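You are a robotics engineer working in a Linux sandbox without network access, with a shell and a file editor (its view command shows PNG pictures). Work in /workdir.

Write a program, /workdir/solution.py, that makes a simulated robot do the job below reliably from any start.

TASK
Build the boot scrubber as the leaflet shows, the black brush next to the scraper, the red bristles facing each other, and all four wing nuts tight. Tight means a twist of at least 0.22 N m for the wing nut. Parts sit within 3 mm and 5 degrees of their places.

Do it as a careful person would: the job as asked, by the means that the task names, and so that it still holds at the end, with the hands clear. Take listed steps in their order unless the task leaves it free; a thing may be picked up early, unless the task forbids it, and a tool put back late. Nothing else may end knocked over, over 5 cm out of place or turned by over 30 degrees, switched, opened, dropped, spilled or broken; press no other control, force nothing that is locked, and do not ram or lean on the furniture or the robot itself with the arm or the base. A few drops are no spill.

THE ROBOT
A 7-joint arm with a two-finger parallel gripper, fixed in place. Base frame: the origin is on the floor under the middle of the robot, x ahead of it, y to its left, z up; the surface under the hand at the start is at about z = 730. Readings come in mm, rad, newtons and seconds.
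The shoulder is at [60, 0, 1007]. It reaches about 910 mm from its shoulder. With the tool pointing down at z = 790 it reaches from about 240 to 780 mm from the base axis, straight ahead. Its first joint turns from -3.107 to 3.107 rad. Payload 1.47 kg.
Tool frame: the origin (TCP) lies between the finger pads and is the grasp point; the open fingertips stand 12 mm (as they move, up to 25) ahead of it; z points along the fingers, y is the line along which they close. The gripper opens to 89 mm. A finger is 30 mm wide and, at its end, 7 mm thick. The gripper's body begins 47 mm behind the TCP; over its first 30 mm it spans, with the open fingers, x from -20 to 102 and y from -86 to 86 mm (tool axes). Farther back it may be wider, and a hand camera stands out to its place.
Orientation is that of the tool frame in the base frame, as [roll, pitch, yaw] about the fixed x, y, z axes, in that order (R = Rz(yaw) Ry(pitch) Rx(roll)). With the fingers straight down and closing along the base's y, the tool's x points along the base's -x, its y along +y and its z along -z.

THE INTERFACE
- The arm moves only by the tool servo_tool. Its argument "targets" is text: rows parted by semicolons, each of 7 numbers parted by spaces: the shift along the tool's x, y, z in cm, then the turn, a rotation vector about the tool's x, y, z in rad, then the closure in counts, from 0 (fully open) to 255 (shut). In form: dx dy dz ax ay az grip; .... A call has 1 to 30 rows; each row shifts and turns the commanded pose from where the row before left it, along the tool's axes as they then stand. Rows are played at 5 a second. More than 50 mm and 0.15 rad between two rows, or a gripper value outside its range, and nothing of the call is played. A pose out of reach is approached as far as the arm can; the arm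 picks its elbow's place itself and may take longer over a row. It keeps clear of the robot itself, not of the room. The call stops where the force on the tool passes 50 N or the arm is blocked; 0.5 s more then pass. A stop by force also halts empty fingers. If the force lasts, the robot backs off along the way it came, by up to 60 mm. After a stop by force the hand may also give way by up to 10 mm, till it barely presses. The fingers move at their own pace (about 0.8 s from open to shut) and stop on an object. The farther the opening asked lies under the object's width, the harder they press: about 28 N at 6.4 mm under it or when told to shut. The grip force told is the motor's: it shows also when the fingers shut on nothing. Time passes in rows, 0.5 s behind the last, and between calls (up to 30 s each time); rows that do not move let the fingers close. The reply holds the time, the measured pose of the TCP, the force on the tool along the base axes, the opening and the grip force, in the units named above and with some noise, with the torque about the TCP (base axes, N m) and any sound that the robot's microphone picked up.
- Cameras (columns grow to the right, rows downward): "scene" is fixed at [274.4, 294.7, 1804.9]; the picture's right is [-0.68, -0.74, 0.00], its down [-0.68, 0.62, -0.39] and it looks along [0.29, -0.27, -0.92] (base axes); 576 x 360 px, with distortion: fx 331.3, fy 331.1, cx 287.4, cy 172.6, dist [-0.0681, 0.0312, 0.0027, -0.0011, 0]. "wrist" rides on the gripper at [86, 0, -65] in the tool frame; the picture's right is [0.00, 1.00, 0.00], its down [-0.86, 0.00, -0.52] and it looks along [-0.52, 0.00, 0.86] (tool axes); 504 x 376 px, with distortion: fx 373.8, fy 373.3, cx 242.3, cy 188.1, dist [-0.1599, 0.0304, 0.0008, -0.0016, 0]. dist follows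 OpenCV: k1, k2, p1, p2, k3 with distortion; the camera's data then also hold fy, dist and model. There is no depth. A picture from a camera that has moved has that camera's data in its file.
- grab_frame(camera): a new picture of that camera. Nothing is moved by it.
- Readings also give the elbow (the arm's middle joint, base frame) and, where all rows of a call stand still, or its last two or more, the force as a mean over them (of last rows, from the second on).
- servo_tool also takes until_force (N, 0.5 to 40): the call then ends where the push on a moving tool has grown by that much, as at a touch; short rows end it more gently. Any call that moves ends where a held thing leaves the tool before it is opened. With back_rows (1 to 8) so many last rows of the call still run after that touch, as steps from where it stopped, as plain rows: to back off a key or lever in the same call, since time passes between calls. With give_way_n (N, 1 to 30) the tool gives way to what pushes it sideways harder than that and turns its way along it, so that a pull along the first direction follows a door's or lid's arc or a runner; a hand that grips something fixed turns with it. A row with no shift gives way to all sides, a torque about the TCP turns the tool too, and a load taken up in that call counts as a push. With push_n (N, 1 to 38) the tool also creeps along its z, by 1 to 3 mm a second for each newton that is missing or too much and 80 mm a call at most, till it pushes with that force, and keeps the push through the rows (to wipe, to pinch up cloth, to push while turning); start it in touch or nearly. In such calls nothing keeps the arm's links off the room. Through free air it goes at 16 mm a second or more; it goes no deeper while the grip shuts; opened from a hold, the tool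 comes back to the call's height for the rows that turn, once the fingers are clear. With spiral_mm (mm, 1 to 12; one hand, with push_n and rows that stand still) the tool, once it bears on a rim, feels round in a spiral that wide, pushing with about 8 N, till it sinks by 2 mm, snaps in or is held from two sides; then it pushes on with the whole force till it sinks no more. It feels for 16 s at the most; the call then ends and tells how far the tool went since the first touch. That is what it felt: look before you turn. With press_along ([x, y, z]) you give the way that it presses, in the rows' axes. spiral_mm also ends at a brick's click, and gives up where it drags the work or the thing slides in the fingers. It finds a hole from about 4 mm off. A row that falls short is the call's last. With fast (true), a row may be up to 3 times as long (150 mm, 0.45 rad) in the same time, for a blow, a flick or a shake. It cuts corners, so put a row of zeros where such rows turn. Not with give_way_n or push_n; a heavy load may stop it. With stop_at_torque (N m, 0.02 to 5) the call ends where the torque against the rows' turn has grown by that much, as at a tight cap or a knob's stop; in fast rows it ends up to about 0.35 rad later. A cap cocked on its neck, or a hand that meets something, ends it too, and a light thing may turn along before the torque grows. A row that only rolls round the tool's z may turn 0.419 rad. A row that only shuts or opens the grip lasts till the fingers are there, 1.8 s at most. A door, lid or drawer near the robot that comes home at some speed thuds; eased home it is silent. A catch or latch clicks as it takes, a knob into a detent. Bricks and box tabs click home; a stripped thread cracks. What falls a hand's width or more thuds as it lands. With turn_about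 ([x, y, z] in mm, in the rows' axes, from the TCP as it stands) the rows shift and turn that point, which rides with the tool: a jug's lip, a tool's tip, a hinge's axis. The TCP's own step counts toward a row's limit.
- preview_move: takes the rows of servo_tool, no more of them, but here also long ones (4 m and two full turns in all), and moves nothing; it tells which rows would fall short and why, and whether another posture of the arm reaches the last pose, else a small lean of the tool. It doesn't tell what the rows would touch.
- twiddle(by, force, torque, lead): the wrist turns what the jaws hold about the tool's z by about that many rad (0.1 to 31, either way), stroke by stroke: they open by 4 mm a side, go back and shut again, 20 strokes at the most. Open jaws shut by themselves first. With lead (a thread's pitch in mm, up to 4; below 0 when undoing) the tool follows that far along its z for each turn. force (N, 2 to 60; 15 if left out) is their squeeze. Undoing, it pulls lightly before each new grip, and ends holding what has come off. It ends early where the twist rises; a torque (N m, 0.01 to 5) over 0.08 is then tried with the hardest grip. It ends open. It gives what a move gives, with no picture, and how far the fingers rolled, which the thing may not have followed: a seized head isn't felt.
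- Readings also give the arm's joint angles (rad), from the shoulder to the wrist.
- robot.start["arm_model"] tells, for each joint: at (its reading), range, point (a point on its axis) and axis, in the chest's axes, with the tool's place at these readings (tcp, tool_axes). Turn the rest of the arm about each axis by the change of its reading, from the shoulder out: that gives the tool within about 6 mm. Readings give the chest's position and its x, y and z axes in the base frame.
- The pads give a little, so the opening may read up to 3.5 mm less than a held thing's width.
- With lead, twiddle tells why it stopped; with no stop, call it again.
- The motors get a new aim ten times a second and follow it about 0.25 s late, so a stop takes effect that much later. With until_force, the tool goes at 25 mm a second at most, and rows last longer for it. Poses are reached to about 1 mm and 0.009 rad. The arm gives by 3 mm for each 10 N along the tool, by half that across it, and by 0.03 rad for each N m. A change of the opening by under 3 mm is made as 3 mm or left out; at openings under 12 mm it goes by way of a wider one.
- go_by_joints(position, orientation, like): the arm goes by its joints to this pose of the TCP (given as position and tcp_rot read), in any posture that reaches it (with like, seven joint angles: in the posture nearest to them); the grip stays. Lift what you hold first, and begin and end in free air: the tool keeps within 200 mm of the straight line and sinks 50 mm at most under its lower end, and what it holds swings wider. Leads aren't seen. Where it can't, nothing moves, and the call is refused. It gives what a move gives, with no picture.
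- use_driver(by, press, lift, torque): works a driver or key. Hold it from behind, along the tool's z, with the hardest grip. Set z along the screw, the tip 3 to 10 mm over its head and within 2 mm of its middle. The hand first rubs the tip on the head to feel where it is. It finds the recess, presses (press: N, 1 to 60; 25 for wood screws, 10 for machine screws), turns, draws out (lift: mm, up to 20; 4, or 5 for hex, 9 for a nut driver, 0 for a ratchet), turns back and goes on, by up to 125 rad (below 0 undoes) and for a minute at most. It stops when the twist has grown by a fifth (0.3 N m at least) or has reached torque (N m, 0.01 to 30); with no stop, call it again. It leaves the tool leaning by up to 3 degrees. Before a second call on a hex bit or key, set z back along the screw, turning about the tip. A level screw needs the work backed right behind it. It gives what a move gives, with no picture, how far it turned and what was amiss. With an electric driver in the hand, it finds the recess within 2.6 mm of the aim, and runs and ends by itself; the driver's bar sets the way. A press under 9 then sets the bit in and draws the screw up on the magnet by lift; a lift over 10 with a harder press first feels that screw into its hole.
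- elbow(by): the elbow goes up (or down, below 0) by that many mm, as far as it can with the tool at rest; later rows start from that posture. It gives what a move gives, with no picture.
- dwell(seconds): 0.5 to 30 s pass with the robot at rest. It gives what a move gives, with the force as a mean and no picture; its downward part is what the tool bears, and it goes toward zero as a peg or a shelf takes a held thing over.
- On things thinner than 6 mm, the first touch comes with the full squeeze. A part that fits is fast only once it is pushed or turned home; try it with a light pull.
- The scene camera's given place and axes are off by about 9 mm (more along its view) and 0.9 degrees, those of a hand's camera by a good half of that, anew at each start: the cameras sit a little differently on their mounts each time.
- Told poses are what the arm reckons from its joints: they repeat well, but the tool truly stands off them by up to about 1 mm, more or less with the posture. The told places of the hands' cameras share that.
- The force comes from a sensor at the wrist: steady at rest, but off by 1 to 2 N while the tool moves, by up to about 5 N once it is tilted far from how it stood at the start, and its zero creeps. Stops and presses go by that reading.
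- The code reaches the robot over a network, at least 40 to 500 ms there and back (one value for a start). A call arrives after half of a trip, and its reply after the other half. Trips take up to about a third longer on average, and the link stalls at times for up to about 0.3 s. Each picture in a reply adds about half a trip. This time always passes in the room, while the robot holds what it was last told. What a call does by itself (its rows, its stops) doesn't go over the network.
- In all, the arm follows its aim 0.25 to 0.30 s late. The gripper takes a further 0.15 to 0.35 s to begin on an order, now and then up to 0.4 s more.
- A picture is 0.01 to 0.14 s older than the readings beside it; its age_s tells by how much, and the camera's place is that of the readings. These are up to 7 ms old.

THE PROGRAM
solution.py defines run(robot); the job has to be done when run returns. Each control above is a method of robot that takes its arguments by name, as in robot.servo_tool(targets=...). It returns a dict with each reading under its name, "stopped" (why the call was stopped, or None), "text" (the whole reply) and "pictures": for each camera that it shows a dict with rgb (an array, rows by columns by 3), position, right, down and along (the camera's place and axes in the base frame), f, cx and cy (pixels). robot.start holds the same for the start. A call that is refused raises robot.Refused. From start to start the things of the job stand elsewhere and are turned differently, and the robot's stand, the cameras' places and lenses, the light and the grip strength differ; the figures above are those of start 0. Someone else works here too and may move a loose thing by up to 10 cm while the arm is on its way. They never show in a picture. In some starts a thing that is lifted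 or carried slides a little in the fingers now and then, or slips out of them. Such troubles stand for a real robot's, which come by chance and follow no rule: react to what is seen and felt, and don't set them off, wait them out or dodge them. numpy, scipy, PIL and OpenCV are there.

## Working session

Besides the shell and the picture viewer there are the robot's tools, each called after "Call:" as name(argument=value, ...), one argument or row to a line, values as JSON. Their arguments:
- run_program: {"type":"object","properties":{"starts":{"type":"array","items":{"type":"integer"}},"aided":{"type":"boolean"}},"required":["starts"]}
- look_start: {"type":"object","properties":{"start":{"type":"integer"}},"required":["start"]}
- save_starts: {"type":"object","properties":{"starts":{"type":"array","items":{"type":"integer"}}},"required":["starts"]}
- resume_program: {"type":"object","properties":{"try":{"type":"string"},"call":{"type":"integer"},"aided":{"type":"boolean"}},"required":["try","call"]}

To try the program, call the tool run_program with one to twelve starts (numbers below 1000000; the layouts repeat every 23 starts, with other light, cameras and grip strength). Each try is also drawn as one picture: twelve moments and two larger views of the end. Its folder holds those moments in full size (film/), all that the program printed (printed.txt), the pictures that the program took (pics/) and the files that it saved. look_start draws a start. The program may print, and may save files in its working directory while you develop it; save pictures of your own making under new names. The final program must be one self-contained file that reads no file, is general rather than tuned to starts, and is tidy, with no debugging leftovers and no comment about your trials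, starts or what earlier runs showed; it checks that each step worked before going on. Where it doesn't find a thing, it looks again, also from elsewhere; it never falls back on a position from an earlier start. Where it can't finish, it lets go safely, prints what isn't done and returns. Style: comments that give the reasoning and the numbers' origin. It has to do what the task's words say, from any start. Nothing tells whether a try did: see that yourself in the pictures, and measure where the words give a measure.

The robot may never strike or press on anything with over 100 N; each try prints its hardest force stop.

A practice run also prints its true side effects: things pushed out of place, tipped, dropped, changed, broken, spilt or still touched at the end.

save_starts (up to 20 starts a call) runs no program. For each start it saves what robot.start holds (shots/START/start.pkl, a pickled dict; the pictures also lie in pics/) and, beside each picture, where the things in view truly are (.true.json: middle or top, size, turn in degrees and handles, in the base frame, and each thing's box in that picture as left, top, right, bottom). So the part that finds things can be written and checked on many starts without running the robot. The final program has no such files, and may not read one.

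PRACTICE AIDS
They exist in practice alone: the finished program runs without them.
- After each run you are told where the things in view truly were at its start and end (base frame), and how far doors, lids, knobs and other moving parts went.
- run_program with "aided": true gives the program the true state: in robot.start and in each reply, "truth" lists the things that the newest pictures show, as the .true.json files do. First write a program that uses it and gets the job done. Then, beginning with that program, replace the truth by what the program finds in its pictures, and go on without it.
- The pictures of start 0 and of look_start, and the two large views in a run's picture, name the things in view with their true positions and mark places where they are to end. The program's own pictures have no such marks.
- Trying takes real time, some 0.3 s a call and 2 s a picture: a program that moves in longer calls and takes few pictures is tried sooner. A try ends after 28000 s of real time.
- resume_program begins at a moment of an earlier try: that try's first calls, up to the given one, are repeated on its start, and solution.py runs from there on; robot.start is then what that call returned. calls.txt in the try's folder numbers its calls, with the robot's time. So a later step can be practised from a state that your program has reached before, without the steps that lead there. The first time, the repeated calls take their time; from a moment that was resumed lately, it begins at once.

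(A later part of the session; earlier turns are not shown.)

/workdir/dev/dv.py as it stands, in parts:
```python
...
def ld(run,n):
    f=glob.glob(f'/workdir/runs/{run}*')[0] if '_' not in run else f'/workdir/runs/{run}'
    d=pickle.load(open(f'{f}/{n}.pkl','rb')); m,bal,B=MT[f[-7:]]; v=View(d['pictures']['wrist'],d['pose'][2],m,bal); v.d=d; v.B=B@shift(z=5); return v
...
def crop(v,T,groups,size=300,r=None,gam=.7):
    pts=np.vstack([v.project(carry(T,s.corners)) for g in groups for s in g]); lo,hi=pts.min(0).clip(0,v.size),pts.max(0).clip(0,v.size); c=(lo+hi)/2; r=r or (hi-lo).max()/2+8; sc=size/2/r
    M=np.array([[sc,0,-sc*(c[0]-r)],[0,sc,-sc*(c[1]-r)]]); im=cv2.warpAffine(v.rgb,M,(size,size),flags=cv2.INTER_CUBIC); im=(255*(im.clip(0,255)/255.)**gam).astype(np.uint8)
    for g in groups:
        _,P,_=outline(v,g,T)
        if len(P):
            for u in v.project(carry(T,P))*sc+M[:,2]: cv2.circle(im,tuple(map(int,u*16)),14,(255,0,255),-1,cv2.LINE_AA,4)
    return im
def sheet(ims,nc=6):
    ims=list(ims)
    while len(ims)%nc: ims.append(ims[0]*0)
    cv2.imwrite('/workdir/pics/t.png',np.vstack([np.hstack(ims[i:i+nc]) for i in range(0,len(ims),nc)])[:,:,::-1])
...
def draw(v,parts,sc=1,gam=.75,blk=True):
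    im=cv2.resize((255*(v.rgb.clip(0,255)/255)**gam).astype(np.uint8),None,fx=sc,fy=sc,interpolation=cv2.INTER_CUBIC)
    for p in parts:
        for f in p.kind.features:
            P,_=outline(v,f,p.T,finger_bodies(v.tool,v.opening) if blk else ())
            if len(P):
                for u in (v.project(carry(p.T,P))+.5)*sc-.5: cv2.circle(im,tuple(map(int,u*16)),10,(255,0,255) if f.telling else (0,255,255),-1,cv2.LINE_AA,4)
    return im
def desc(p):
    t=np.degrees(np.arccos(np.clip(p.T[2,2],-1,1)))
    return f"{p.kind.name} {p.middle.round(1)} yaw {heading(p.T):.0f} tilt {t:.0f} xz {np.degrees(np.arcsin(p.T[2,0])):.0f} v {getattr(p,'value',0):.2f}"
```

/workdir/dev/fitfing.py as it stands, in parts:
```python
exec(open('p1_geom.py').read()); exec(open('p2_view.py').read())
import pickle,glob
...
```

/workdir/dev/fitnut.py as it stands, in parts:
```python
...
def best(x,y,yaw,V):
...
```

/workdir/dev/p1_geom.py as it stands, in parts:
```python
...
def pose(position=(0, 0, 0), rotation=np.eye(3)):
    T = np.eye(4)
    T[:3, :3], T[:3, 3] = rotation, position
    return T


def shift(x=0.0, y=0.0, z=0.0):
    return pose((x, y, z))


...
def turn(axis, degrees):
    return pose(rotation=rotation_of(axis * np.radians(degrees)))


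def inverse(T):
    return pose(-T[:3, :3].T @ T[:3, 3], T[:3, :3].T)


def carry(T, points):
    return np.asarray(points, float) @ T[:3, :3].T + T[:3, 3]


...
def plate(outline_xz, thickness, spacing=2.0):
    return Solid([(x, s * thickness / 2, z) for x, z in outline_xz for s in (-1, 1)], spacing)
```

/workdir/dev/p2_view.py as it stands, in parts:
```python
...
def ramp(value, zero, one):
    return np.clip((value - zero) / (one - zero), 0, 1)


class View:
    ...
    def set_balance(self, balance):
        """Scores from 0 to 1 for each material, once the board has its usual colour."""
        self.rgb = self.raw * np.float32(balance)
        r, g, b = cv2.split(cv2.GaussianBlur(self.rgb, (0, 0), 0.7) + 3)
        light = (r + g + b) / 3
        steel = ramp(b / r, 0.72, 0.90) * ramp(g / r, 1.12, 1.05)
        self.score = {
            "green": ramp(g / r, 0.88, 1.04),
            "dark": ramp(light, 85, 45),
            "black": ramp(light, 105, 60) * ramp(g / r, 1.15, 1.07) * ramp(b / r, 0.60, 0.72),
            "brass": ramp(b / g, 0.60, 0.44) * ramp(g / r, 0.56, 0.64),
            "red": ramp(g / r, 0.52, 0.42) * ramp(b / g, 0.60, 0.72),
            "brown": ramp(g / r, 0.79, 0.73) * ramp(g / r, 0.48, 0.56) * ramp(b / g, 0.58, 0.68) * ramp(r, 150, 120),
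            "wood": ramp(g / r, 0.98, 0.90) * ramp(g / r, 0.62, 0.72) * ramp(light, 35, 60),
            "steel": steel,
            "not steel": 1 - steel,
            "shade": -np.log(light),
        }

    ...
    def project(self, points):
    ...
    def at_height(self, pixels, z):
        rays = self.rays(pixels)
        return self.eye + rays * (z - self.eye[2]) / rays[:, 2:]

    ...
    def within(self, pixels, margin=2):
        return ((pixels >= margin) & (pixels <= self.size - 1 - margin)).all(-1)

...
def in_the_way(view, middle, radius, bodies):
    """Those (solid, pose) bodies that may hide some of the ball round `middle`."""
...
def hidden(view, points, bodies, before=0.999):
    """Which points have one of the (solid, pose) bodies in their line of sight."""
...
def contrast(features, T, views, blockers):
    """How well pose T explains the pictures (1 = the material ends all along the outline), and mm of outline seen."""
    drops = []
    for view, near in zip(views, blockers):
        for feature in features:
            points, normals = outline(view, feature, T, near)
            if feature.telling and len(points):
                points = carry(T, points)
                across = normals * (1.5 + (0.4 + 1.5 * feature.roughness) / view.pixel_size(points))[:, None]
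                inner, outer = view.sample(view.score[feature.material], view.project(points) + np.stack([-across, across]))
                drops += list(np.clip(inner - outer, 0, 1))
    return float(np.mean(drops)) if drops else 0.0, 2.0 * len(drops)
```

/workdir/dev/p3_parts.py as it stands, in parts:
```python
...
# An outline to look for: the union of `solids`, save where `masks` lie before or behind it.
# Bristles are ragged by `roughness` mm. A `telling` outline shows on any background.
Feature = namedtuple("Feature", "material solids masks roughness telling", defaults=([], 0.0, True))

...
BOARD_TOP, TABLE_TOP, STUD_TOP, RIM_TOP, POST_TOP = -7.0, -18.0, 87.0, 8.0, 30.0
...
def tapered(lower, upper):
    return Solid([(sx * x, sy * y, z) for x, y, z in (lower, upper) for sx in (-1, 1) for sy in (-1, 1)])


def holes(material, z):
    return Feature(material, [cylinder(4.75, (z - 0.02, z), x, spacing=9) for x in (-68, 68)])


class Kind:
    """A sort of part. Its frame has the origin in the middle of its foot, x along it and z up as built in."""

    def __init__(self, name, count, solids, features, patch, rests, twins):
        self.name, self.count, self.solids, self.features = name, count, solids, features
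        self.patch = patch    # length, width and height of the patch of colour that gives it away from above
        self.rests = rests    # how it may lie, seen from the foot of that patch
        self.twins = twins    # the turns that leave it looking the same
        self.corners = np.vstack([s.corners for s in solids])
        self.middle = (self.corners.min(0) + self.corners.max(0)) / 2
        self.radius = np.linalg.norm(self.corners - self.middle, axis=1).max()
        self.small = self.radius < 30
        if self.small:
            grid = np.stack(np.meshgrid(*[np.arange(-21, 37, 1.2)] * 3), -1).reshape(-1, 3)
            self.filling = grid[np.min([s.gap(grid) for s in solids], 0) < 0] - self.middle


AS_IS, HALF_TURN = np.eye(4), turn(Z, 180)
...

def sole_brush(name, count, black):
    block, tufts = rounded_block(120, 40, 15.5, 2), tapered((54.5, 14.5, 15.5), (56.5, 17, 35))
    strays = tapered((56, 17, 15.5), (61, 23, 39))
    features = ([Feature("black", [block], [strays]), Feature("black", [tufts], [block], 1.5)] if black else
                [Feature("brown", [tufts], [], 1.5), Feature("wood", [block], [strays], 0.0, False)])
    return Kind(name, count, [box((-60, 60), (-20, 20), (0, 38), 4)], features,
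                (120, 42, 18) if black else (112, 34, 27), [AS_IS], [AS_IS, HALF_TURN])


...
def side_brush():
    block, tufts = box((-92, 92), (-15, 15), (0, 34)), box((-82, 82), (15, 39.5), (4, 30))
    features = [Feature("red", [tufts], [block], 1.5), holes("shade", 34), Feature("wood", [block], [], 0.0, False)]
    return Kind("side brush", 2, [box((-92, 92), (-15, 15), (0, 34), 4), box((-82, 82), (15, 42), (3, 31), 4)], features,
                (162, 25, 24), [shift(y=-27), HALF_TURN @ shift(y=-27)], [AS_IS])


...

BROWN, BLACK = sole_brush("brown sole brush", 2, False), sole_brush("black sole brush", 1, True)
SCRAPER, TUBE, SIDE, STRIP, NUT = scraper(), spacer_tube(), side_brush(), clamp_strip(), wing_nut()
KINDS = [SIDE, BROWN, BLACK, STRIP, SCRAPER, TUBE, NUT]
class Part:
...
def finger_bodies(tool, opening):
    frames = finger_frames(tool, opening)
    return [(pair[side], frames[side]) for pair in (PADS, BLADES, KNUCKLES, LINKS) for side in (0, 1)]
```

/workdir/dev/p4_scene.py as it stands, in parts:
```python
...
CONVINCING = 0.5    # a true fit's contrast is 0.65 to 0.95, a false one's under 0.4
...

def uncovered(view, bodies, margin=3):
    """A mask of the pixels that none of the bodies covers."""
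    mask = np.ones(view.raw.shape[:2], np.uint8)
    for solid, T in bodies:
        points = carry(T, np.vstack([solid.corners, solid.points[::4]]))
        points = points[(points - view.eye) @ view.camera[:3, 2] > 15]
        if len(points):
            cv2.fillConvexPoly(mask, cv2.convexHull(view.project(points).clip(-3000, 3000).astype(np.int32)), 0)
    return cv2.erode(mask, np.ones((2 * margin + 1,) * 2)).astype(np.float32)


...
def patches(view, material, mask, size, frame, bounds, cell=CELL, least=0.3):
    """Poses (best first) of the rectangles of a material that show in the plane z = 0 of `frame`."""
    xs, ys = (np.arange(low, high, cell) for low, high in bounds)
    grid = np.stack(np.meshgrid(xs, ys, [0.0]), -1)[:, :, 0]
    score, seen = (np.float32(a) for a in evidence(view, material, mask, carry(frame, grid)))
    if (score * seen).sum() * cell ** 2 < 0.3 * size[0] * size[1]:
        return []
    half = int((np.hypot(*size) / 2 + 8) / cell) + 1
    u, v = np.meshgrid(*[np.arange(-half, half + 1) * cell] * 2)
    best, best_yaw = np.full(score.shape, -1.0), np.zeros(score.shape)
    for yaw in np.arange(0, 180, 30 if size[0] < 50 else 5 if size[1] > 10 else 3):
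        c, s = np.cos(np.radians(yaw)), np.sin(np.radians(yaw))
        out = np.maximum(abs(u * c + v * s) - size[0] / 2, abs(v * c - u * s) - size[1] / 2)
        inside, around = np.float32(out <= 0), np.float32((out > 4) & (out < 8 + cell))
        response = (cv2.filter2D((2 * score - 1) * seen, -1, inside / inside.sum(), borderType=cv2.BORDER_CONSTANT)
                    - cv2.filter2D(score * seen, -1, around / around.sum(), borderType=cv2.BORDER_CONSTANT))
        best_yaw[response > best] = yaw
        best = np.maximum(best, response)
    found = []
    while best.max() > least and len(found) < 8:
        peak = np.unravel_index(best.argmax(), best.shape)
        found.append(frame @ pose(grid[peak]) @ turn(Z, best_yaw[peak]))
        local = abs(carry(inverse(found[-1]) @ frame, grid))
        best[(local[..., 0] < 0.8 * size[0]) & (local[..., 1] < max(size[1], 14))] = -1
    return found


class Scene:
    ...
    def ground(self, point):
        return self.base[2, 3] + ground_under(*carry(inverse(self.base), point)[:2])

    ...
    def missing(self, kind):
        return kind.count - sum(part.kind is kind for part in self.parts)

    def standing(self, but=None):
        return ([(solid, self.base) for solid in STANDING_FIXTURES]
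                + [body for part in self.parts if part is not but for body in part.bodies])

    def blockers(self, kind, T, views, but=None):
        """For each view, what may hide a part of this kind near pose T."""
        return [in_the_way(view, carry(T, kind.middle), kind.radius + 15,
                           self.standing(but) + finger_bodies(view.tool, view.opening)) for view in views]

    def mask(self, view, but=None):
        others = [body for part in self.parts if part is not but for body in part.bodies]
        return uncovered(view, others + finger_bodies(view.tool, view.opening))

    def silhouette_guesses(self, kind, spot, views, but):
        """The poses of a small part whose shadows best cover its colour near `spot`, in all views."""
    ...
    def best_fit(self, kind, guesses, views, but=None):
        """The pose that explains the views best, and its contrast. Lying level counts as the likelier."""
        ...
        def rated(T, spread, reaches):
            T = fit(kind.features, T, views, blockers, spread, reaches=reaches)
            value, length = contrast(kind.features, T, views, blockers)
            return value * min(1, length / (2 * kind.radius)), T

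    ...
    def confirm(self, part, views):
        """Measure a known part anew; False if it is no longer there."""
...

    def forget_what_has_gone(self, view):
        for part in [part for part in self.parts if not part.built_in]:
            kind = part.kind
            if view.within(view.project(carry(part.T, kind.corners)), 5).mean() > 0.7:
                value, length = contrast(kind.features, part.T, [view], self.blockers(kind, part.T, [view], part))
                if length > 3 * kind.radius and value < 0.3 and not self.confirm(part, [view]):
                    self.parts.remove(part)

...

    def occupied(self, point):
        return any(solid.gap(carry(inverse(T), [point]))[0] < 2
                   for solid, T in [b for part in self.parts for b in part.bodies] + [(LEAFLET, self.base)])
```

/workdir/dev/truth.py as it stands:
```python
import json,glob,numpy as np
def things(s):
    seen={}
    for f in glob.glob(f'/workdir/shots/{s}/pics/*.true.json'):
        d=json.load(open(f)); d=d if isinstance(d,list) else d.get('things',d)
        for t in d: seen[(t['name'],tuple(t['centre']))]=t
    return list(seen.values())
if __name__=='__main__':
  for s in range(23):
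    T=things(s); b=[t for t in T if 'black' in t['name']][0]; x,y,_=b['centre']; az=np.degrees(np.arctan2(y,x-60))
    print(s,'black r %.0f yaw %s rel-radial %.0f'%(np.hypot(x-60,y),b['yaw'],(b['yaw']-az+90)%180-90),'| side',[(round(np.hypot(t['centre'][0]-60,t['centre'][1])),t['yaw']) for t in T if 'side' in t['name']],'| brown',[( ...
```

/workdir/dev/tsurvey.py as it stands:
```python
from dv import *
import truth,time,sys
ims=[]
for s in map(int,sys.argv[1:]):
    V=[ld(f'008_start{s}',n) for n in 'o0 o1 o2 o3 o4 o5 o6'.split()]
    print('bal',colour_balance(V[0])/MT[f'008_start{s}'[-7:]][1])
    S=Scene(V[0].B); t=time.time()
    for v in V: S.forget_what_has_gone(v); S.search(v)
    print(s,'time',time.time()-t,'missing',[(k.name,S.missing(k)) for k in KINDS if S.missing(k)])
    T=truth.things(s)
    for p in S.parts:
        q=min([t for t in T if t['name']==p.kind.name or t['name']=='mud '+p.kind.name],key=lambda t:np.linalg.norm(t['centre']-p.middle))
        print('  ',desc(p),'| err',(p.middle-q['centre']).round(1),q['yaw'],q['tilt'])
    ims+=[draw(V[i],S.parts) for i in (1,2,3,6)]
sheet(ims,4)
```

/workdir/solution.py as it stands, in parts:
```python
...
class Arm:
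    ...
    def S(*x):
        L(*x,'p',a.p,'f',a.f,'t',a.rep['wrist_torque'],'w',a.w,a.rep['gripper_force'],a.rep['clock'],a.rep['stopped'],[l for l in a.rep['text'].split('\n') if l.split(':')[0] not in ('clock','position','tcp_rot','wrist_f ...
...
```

View /workdir/pics/t.png

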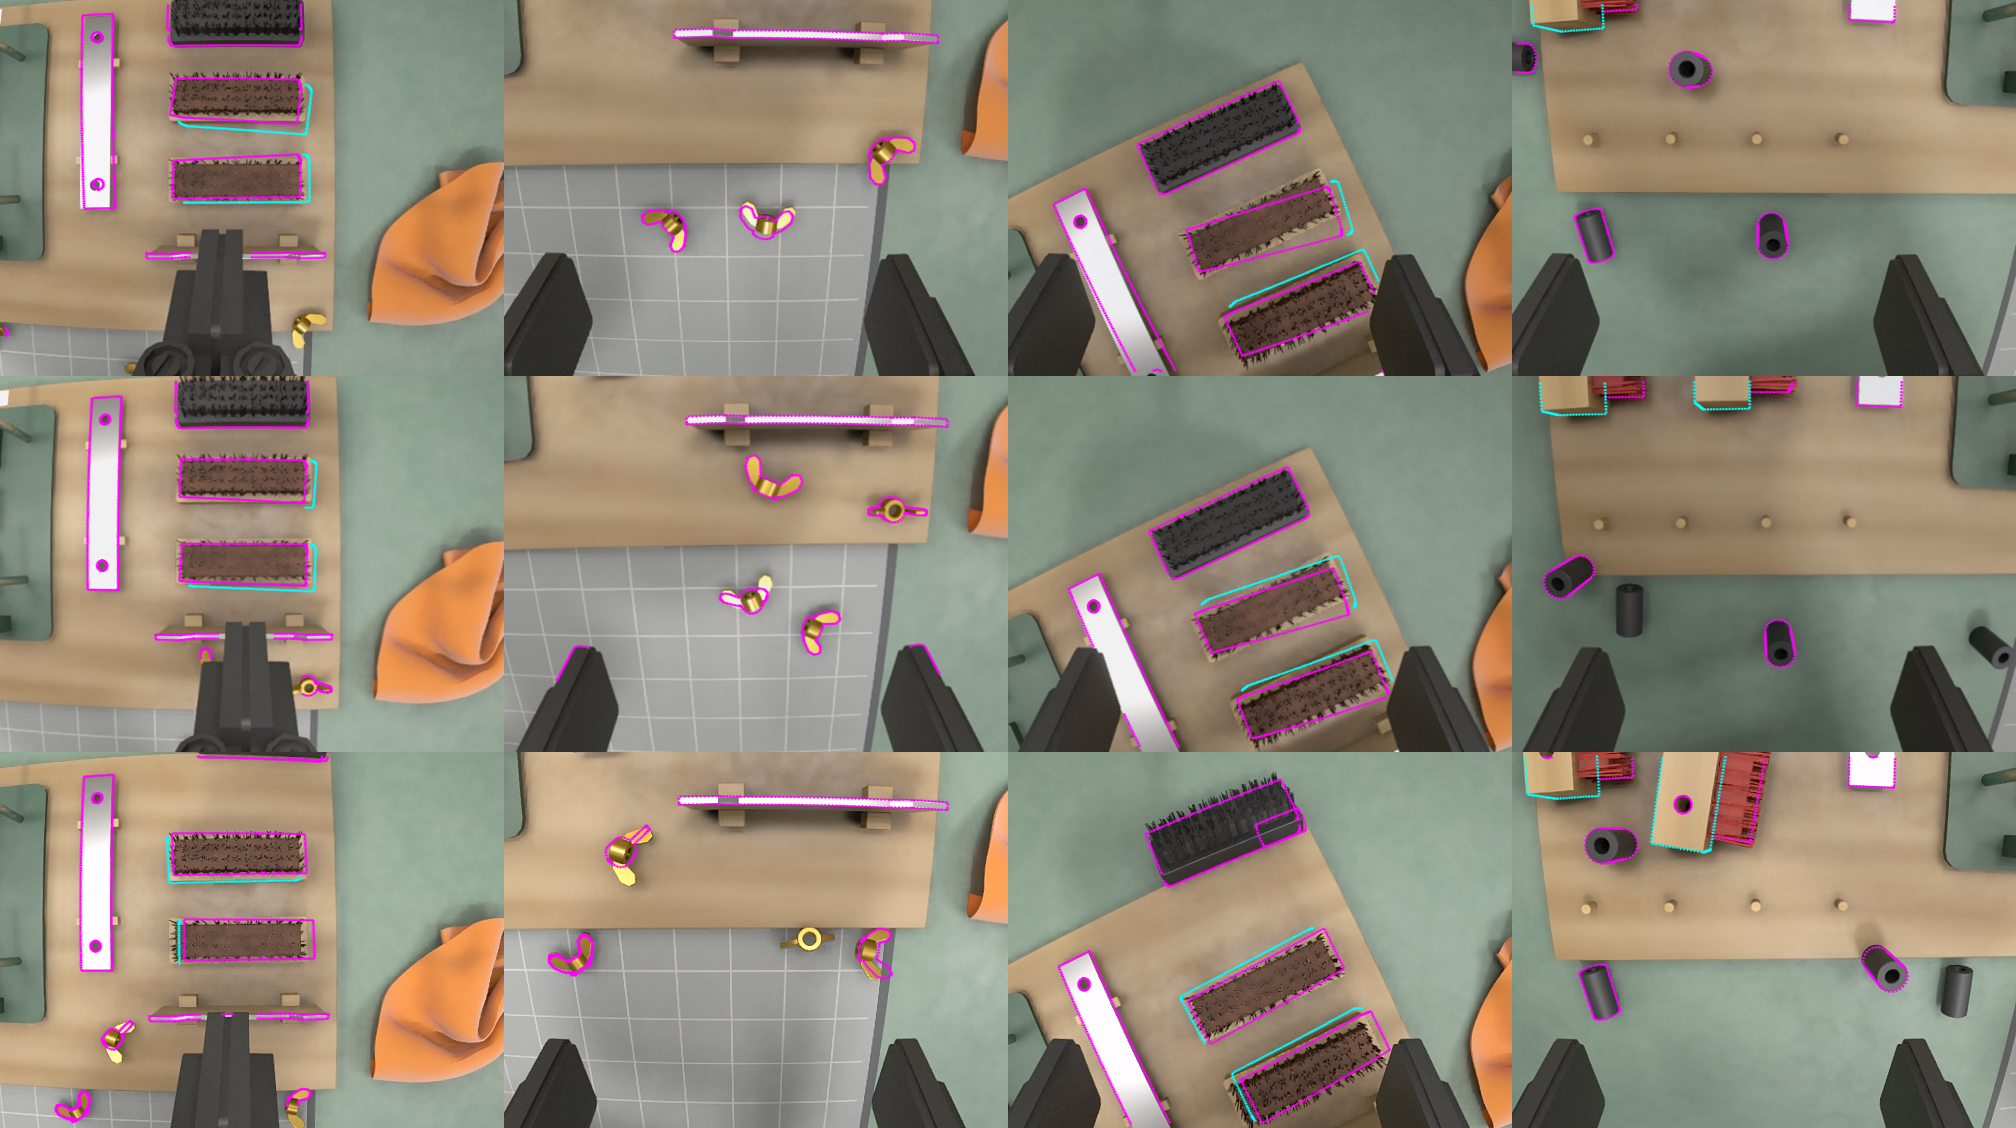

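```bash
cd /workdir/dev && python3 - <<'E'
s=open('p2_view.py').read()
s=s.replace('''        self.score = {
''','''        glint = ramp(self.raw[..., 0], 200, 230) * ramp(g / r, 0.87, 0.92) * ramp(b / g, 0.96, 0.88)
        self.score = {
''').replace('''"brass": ramp(b / g, 0.60, 0.44) * ramp(g / r, 0.56, 0.64),''','''"brass": np.maximum(ramp(b / g, 0.60, 0.44) * ramp(g / r, 0.56, 0.64), glint * ramp(g / r, 1.08, 1.04)),''')
s=s.replace('''            if feature.telling and len(points):''','''            if len(points):''')
open('p2_view.py','w').write(s)
s=open('p3_parts.py').read()
s=s.replace('''# Bristles are ragged by `roughness` mm. A `telling` outline shows on any background.
Feature = namedtuple("Feature", "material solids masks roughness telling", defaults=([], 0.0, True))''','''# Bristles are ragged by `roughness` mm.
Feature = namedtuple("Feature", "material solids masks roughness", defaults=([], 0.0))''')
s=s.replace("patch, rests, twins):\n","patch, rests, twins, wooden=None):\n").replace('''        self.patch = patch ''','''        # Wood shows no edge on the board, so it is only looked for in the hand, over the green plate.
        self.features_in_hand = features + ([wooden] if wooden else [])
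        self.patch = patch ''')
s=s.replace('''    features = ([Feature("black", [block], [strays]), Feature("black", [tufts], [block], 1.5)] if black else
                [Feature("brown", [tufts], [], 1.5), Feature("wood", [block], [strays], 0.0, False)])
    return Kind(name, count, [box((-60, 60), (-20, 20), (0, 38), 4)], features,
                (120, 42, 18) if black else (112, 34, 27), [AS_IS], [AS_IS, HALF_TURN])''','''    solids, twins = [box((-60, 60), (-20, 20), (0, 38), 4)], [AS_IS, HALF_TURN]
    if black:
        features = [Feature("black", [block], [strays]), Feature("black", [tufts], [block], 1.5)]
        return Kind("black sole brush", 1, solids, features, (120, 42, 18), [AS_IS], twins)
    return Kind("brown sole brush", 2, solids, [Feature("brown", [tufts], [], 1.5)], (112, 34, 27), [AS_IS], twins,
                Feature("wood", [block], [strays]))''').replace("def sole_brush(name, count, black)","def sole_brush(black)").replace('sole_brush("brown sole brush", 2, False), sole_brush("black sole brush", 1, True)','sole_brush(black=False), sole_brush(black=True)')
s=s.replace(''', holes("shade", 34), Feature("wood", [block], [], 0.0, False)]''',''', holes("shade", 34)]''').replace("HALF_TURN @ shift(y=-27)], [AS_IS])","HALF_TURN @ shift(y=-27)], [AS_IS], Feature(\"wood\", [block]))")
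open('p3_parts.py','w').write(s)
s=open('p4_scene.py').read()
s=s.replace('"""Poses (best first) of the rectangles','"""Strength and pose (best first) of the rectangles')
s=s.replace('''        found.append(frame @ pose(grid[peak]) @ turn(Z, best_yaw[peak]))
        local = abs(carry(inverse(found[-1]) @ frame, grid))''','''        place = pose(grid[peak]) @ turn(Z, best_yaw[peak])
        found.append((best[peak], frame @ place))
        local = abs(carry(inverse(place), grid))''').replace("margin=3):","margin=5):")
a=s.index('    def forget_what_has_gone'); b=s.index('    def occupied')
s=s[:a]+'''    def showing(self, point, views, but=None):
        """The (at most three) nearest of the views that show a point."""
        clear = [view for view in views if view.within(view.project(point), 12) and not hidden(
            view, point[None], in_the_way(view, point, 0, self.standing(but) + finger_bodies(view.tool, view.opening)), 0.95)]
        return sorted(clear, key=lambda view: np.linalg.norm(view.eye - point))[:3]

    def forget_what_has_gone(self, views):
        for part in [part for part in self.parts if not part.built_in]:
            kind, seen_in = part.kind, self.showing(part.middle, views, part)
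            value, length = contrast(kind.features, part.T, seen_in, self.blockers(kind, part.T, seen_in, part))
            if length > 3 * kind.radius and value < CONVINCING and not self.confirm(part, seen_in):
                self.parts.remove(part)

    def seeds(self, kind, view):
        """Where the view has patches of the kind's colour, with their strengths."""
        length, width, height = kind.patch
        frame = self.base @ shift(z=BOARD_TOP + height - (5 if kind.small else 0))
        seen = carry(inverse(frame), view.at_height(view.size * np.array([(0, 0), (1, 0), (0, 1), (1, 1)]), frame[2, 3]))
        bounds = np.clip([seen.min(0)[:2], seen.max(0)[:2]], (-380, -620), (260, 620)).T
        found = patches(view, kind.features[0].material, self.mask(view), (length, width), frame, bounds)
        for _, seed in found:
            seed[:3, 3] = view.at_height(view.project(seed[:3, 3]), self.ground(seed[:3, 3]) + height)[0]
        return [(strength, seed, view) for strength, seed in found]

    def search(self, views):
        """Add the parts that the views show and that are not known yet."""
        for kind in filter(self.missing, KINDS):
            for _, seed, view in sorted((s for view in views for s in self.seeds(kind, view)), key=lambda s: -s[0])[:24]:
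                spot = seed[:3, 3]
                if not self.missing(kind) or self.occupied(spot):
                    continue
                seen_in = self.showing(spot, views) or [view]
                guesses = (self.silhouette_guesses(kind, spot, seen_in, None) if kind.small else
                           [seed @ shift(z=-kind.patch[2]) @ rest for rest in kind.rests])
                T, value = self.best_fit(kind, guesses, seen_in)
                if value > CONVINCING and not self.occupied(carry(T, kind.middle)):
                    self.parts.append(Part(kind, T))
                    self.parts[-1].value = value  #DEV

'''+s[b:]
s=s.replace("return value * min(1, length / (2 * kind.radius)), T","return value * min(1, length / (3.5 * kind.radius)), T")
s=s.replace("solid.gap(carry(inverse(T), [point]))[0] < 2","solid.gap(carry(inverse(T), [point]))[0] < 5")
s=s.replace('''    grid = np.stack(np.meshgrid(xs, ys, [0.0]), -1)[:, :, 0]
''','''    if min(len(xs), len(ys)) < 10:
        return []
    grid = np.stack(np.meshgrid(xs, ys, [0.0]), -1)[:, :, 0]
''')
open('p4_scene.py','w').write(s)
s=open('dv.py').read().replace("(255,0,255) if f.telling else (0,255,255)","(255,0,255)").replace("for f in p.kind.features:","for f in (p.kind.features_in_hand if getattr(p,'held',0) else p.kind.features):"); open('dv.py','w').write(s)
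s=open('tsurvey.py').read().replace("for v in V: S.forget_what_has_gone(v); S.search(v)","S.search(V)").replace("        print('  ',desc(p)","        if p.value<.75 or abs(p.middle-q['centre']).max()>2.9 or abs(np.degrees(np.arccos(p.T[2,2].clip(-1,1)))-q['tilt'])>4: print('  ',desc(p)").replace("    print('bal'","    #"); open('tsurvey.py','w').write(s)
E
python3 tsurvey.py 5 7 15 1 3 8 && python3 -c "
import cv2; i=cv2.imread('../pics/t.png'); cv2.imwrite('../pics/t.png',i[376*3:])"
```

```text
5 time 8.40300440788269 missing [('spacer tube', 1)]
   brown sole brush [ 628.  -357.5  737.5] yaw 90 tilt 15 xz -1 v 0.69 | err [ -6.    1.5 -22.5] -90.0 0
   brown sole brush [ 709.8 -356.5  737.2] yaw 91 tilt 13 xz 3 v 0.63 | err [  3.8   2.5 -22.8] -90.0 0
   spacer tube [532.1 241.7 759.3] yaw -0 tilt 0 xz -0 v 0.75 | err [-0.9  1.7  0.3] -90.0 0
   spacer tube [432.9 105.3 748.2] yaw -3 tilt 0 xz -0 v 0.66 | err [-1.1  1.3  0.2] 15.0 0
   spacer tube [577.2 258.8 759.3] yaw -4 tilt 0 xz 0 v 0.65 | err [-0.8  1.8  0.3] 92.0 0
7 time 8.722005844116211 missing []
   brown sole brush [ 633.8 -258.   741.5] yaw 90 tilt 2 xz 2 v 0.60 | err [ -0.2   1.  -18.5] -90.0 0
   brown sole brush [ 711.4 -257.3  742. ] yaw 91 tilt 13 xz 5 v 0.59 | err [  5.4   1.7 -18. ] -90.0 0
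   black sole brush [ 820.6 -223.   749.8] yaw 132 tilt 0 xz -0 v 0.55 | err [ 0.6  3.  -9.2] 134.0 11
   spacer tube [491.5 327.4 748.8] yaw 3 tilt 0 xz 0 v 0.65 | err [ -2.5   3.4 -10.2] 109.0 0
   spacer tube [579.2 339.  759.8] yaw -0 tilt 0 xz 0 v 0.67 | err [1.2 2.  0.8] 58.0 0
   spacer tube [444.  262.7 748.8] yaw -7 tilt 0 xz -0 v 0.58 | err [1.  1.7 0.8] 3.0 0
   wing nut [ 423.3 -120.3  734.9] yaw 158 tilt 88 xz 1 v 0.89 | err [-0.7  2.7 -3.1] 158.0 90
15 time 8.191307306289673 missing [('spacer tube', 1)]
   side brush [718.7 300.6 758.4] yaw -22 tilt 0 xz 0 v 0.63 | err [-0.3  0.6  0.4] 68.0 0
   brown sole brush [ 631.1 -358.3  740.2] yaw 90 tilt 1 xz -1 v 0.63 | err [ -2.9   0.7 -19.8] -90.0 0
   brown sole brush [ 709.3 -357.9  740.7] yaw 90 tilt 13 xz 3 v 0.61 | err [  3.3   1.1 -19.3] -90.0 0
   black sole brush [ 802.1 -341.   754.2] yaw -1 tilt 11 xz -11 v 0.81 | err [ 1.1  2.  -5.8] -2.0 0
   spacer tube [576.4 313.2 759.3] yaw 2 tilt 0 xz 0 v 0.56 | err [-0.6  1.2  0.3] 102.0 0
   spacer tube [515.2 330.2 759.3] yaw 10 tilt 0 xz -0 v 0.73 | err [-0.8  1.2  0.3] -76.0 0
   spacer tube [503.3  94.4 759.5] yaw -23 tilt 0 xz -0 v 0.51 | err [-0.7  1.4  0.5] 147.0 0
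   wing nut [ 481.6 -403.2  739.5] yaw -5 tilt 87 xz 22 v 0.74 | err [-0.4  0.8  0.5] -5.0 88
1 time 8.330253839492798 missing []
   brown sole brush [ 627.  -358.   740.3] yaw 90 tilt 17 xz -1 v 0.62 | err [ -7.    1.  -19.7] -90.0 0
   brown sole brush [ 708.8 -358.   736.8] yaw 91 tilt 12 xz 3 v 0.66 | err [  2.8   1.  -23.2] -90.0 0
   black sole brush [ 774.3 -358.7  765.9] yaw 91 tilt 19 xz 5 v 0.91 | err [-3.7  0.3  5.9] -90.0 0
   wing nut [ 451.9 -340.7  739. ] yaw 81 tilt 80 xz 4 v 0.82 | err [-2.1  0.3  1. ] 82.0 90
   wing nut [ 476.4 -110.5  739.5] yaw 114 tilt 38 xz 21 v 0.81 | err [-0.6  0.5  1.5] -40.0 90
3 time 8.75515079498291 missing []
   side brush [696.2 234.4 758.1] yaw 180 tilt 0 xz -0 v 0.95 | err [-1.8 -3.6  0.1] -90.0 0
   brown sole brush [ 626.5 -410.1  739.6] yaw 90 tilt 17 xz 0 v 0.64 | err [ -7.5  -1.1 -20.4] -90.0 0
   brown sole brush [ 708.3 -409.3  739.5] yaw 91 tilt 12 xz 7 v 0.64 | err [  2.3  -0.3 -20.5] -90.0 0
   black sole brush [ 777.1 -410.1  759.8] yaw 90 tilt 0 xz 0 v 0.70 | err [-0.9 -1.1 -0.2] -90.0 0
   spacer tube [442.5 122.7 747.9] yaw 6 tilt 0 xz -0 v 0.71 | err [-1.5 -1.3 -0.1] 2.0 0
   spacer tube [496.1 270.2 753.7] yaw -9 tilt 1 xz 0 v 0.78 | err [-2.9  2.2 -5.3] 24.0 0
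   spacer tube [ 386.5 -512.4  739.9] yaw 123 tilt 90 xz -0 v 0.61 | err [ -48.5 -467.4   -8.1] -12.0 0
   wing nut [ 452.6 -370.9  735.7] yaw 110 tilt 86 xz 5 v 0.85 | err [-3.4 -0.9 -2.3] 111.0 90
   wing nut [ 423.  -423.8  737.7] yaw 152 tilt 98 xz 0 v 0.75 | err [-2.  -1.8 -0.3] -27.0 90
8 time 9.334416389465332 missing [('spacer tube', 2), ('wing nut', 1)]
   brown sole brush [ 630.6 -158.1  739.3] yaw 90 tilt 4 xz -1 v 0.64 | err [ -3.4   0.9 -20.7] -90.0 0
   brown sole brush [ 708.7 -160.3  745.6] yaw 91 tilt 6 xz -1 v 0.62 | err [  2.7  -1.3 -14.4] -90.0 0
   black sole brush [ 829.9 -181.6  749.8] yaw 88 tilt 0 xz -0 v 0.71 | err [-1.1  2.4 -5.2] -93.0 24
   spacer tube [573.7 472.1 759.8] yaw 3 tilt 0 xz 0 v 0.55 | err [-0.3  1.1  0.8] 12.0 0
```

View /workdir/pics/t.png

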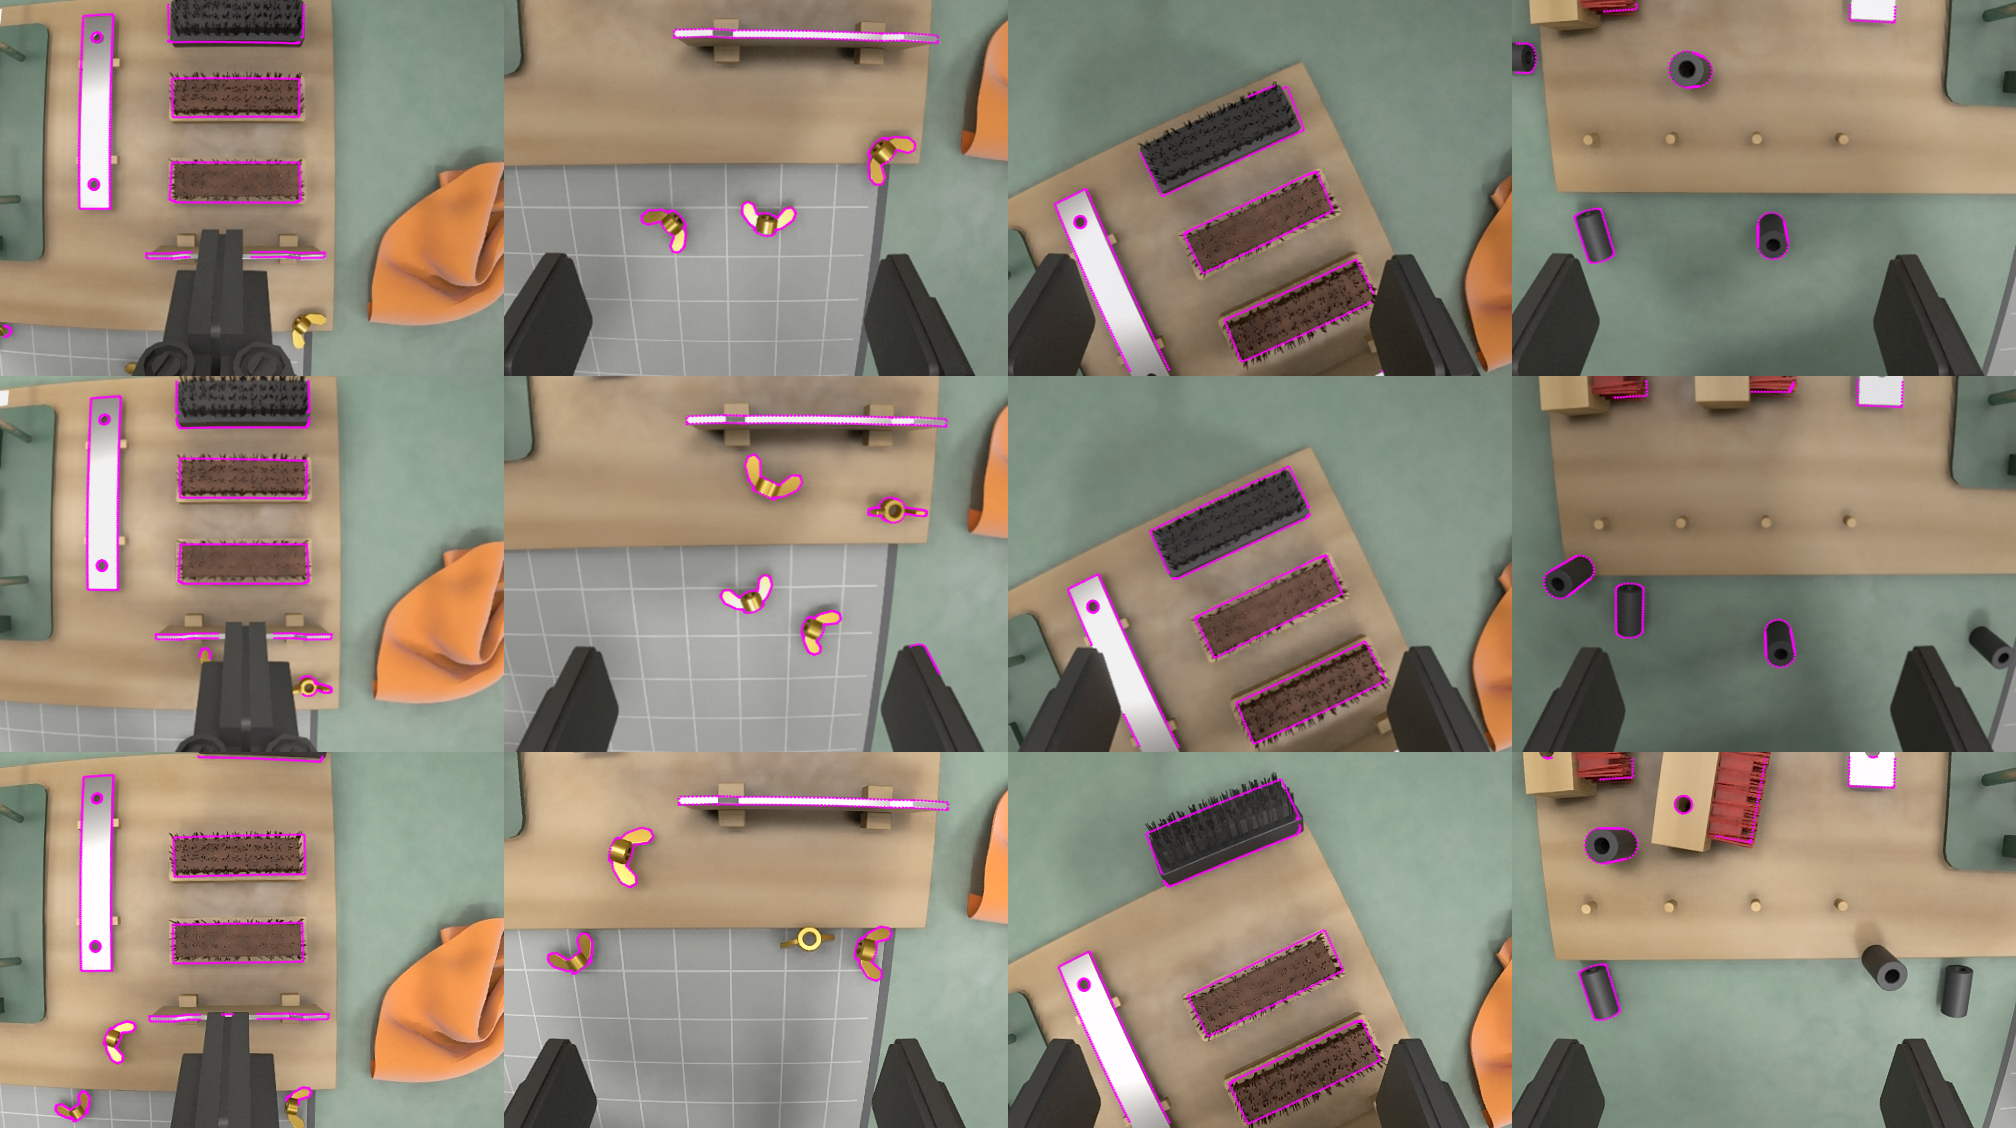

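```bash
cd /workdir/dev && python3 - <<'E'
from dv import *
import truth
ims=[]
for s,n,name in ((8,'o6','tube'),(15,'o6','tube'),(5,'o6','tube'),(7,'o6','tube'),(8,'o2','nut'),(3,'o2','nut')):
    v=ld(f'008_start{s}',n)
    for t in truth.things(s):
        if name in t['name'] and v.within(v.project(np.array(t['centre']))):
            u=v.project(np.array(t['centre'])); c=lambda im: cv2.resize(cv2.getRectSubPix(np.float32(im),(84,84),tuple(u)),(168,168),interpolation=cv2.INTER_CUBIC).clip(0,255).astype(np.uint8)
            ims+=[c(255*(v.rgb.clip(0,255)/255)**.7),c(np.dstack([v.score['black' if name=='tube' else 'brass']*255]*3))]
            if name=='tube':
                p=cv2.getRectSubPix(cv2.GaussianBlur(v.rgb,(0,0),.7)+3,(84,84),tuple(u)).reshape(-1,3); d=p[p.mean(1)<65]; print(s,'g/r',np.percentile(d[:,1]/d[:,0],(5,25,50,75,95)),'b/r',np.percentile(d[:,2]/d[:,0],(5,25,50,75,95)),'light',np.percentile(p.mean(1),(2,8,15,30,60)))
sheet(ims,12)
# bristle sizes at known poses
data=[]
for s in (1,3,5,7,8,15):
    V=[ld(f'008_start{s}',n) for n in 'o1 o3 o4'.split()]
    for x in (634,706): data.append((V[0].B@shift(x-673.3,-300,-7)@turn(Z,90),V))
for lo,hi in (((54,14,15.5),(54,14,31)),((53.5,13.5,15.5),(53.5,13.5,29)),((54,14,15.5),(54,14,28)),((54.5,14.5,15.5),(55,15,30)),((54,14,15.5),(55,15,33)),((55,15,15.5),(55,15,28))):
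  for rough in (1,1.5):
    F=[Feature('brown',[tapered(lo,hi)],[],rough)]; o=[]
    for T,V in data:
        bl=[finger_bodies(v.tool,v.opening) for v in V]
        A=fit(F,T,V,bl,FLAT,reaches=(4,2)); B=fit(F,A,V,bl,LOOSE,reaches=(4,2,2))
        o.append([*(A-T)[:2,3],contrast(F,A,V,bl)[0],contrast(F,B,V,bl)[0],(B-T)[2,3]])
    print(lo,hi,rough,np.mean(o,0),np.std(o,0))
E
```

```text
8 g/r [0.81 0.83 0.93 0.98 0.99] b/r [0.58 0.66 0.86 0.98 0.99] light [ 15.31  34.91  60.48  86.31 103.78]
8 g/r [0.97 0.99 1.01 1.08 1.12] b/r [0.89 0.98 0.99 1.   1.01] light [ 35.48  47.53  62.87 101.02 117.26]
8 g/r [0.98 1.   1.05 1.13 1.17] b/r [0.92 0.98 1.   1.01 1.02] light [ 28.47  44.3   69.07 122.89 142.45]
8 g/r [0.81 0.85 0.88 0.98 1.04] b/r [0.59 0.68 0.71 0.91 1.01] light [ 25.88  37.06  86.79 121.73 145.67]
15 g/r [0.81 0.88 0.94 0.99 1.06] b/r [0.6  0.77 0.89 0.99 1.03] light [ 27.    34.3   55.87  90.55 111.99]
15 g/r [0.79 0.83 0.89 0.97 1.04] b/r [0.56 0.68 0.79 0.97 1.  ] light [ 19.05  32.31  48.14  83.17 102.05]
15 g/r [0.78 0.83 0.89 0.98 1.05] b/r [0.57 0.65 0.77 0.98 1.01] light [ 21.84  31.04  58.95  86.31 110.22]
15 g/r [0.78 0.82 0.85 0.92 1.01] b/r [0.54 0.6  0.66 0.78 0.99] light [ 21.44  27.84  72.41 111.   137.76]
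5 g/r [0.78 0.82 0.87 0.95 0.99] b/r [0.56 0.65 0.79 0.93 0.98] light [ 12.95  44.34  63.74  88.36 103.94]
5 g/r [0.78 0.84 0.91 0.96 0.99] b/r [0.61 0.7  0.85 0.96 0.98] light [ 15.99  50.24  57.09  90.78 103.8 ]
5 g/r [0.94 0.98 1.02 1.07 1.15] b/r [0.77 0.83 0.9  0.95 1.  ] light [19.84 25.35 30.17 83.52 97.28]
7 g/r [0.97 0.98 1.   1.05 1.13] b/r [0.94 0.98 0.99 1.   1.02] light [22.67 35.13 39.73 61.6  90.14]
7 g/r [0.8  0.82 0.92 0.97 0.98] b/r [0.58 0.64 0.86 0.97 0.98] light [10.88 45.96 60.02 79.4  94.28]
7 g/r [0.94 0.99 1.04 1.09 1.13] b/r [0.91 0.93 0.95 0.98 1.  ] light [ 22.56  34.85  73.51 100.66 110.75]
7 g/r [0.81 0.85 0.94 0.98 1.01] b/r [0.61 0.7  0.92 0.99 1.  ] light [ 24.53  44.93  64.44  93.69 110.33]
(54, 14, 15.5) (54, 14, 31) 1 [ 0.04 -0.24  0.82  0.85 -3.64] [0.31 0.44 0.05 0.05 1.44]
(54, 14, 15.5) (54, 14, 31) 1.5 [ 0.05 -0.29  0.9   0.92 -3.29] [0.33 0.46 0.04 0.04 1.46]
(53.5, 13.5, 15.5) (53.5, 13.5, 29) 1 [ 0.01  0.08  0.87  0.89 -0.12] [0.3  0.39 0.05 0.05 1.23]
(53.5, 13.5, 15.5) (53.5, 13.5, 29) 1.5 [-0.    0.03  0.93  0.94  0.18] [0.32 0.41 0.04 0.03 1.25]
(54, 14, 15.5) (54, 14, 28) 1 [ 0.01 -0.11  0.85  0.87 -1.09] [0.31 0.37 0.05 0.05 1.47]
(54, 14, 15.5) (54, 14, 28) 1.5 [ 0.01 -0.12  0.91  0.93 -0.84] [0.33 0.38 0.04 0.03 1.5 ]
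(54.5, 14.5, 15.5) (55, 15, 30) 1 [ 0.   -0.4   0.75  0.81 -6.76] [0.33 0.71 0.04 0.04 1.15]
(54.5, 14.5, 15.5) (55, 15, 30) 1.5 [ 0.01 -0.44  0.85  0.88 -6.88] [0.38 0.7  0.03 0.05 1.22]
(54, 14, 15.5) (55, 15, 33) 1 [-0.06 -0.77  0.7   0.82 -8.87] [0.32 0.76 0.06 0.04 1.24]
(54, 14, 15.5) (55, 15, 33) 1.5 [-0.05 -0.88  0.81  0.89 -9.13] [0.36 0.81 0.04 0.04 1.46]
(55, 15, 15.5) (55, 15, 28) 1 [-0.01 -0.22  0.78  0.79 -4.96] [0.38 0.47 0.03 0.04 1.08]
(55, 15, 15.5) (55, 15, 28) 1.5 [ 0.01 -0.29  0.85  0.86 -4.74] [0.4  0.49 0.03 0.04 1.13]
```

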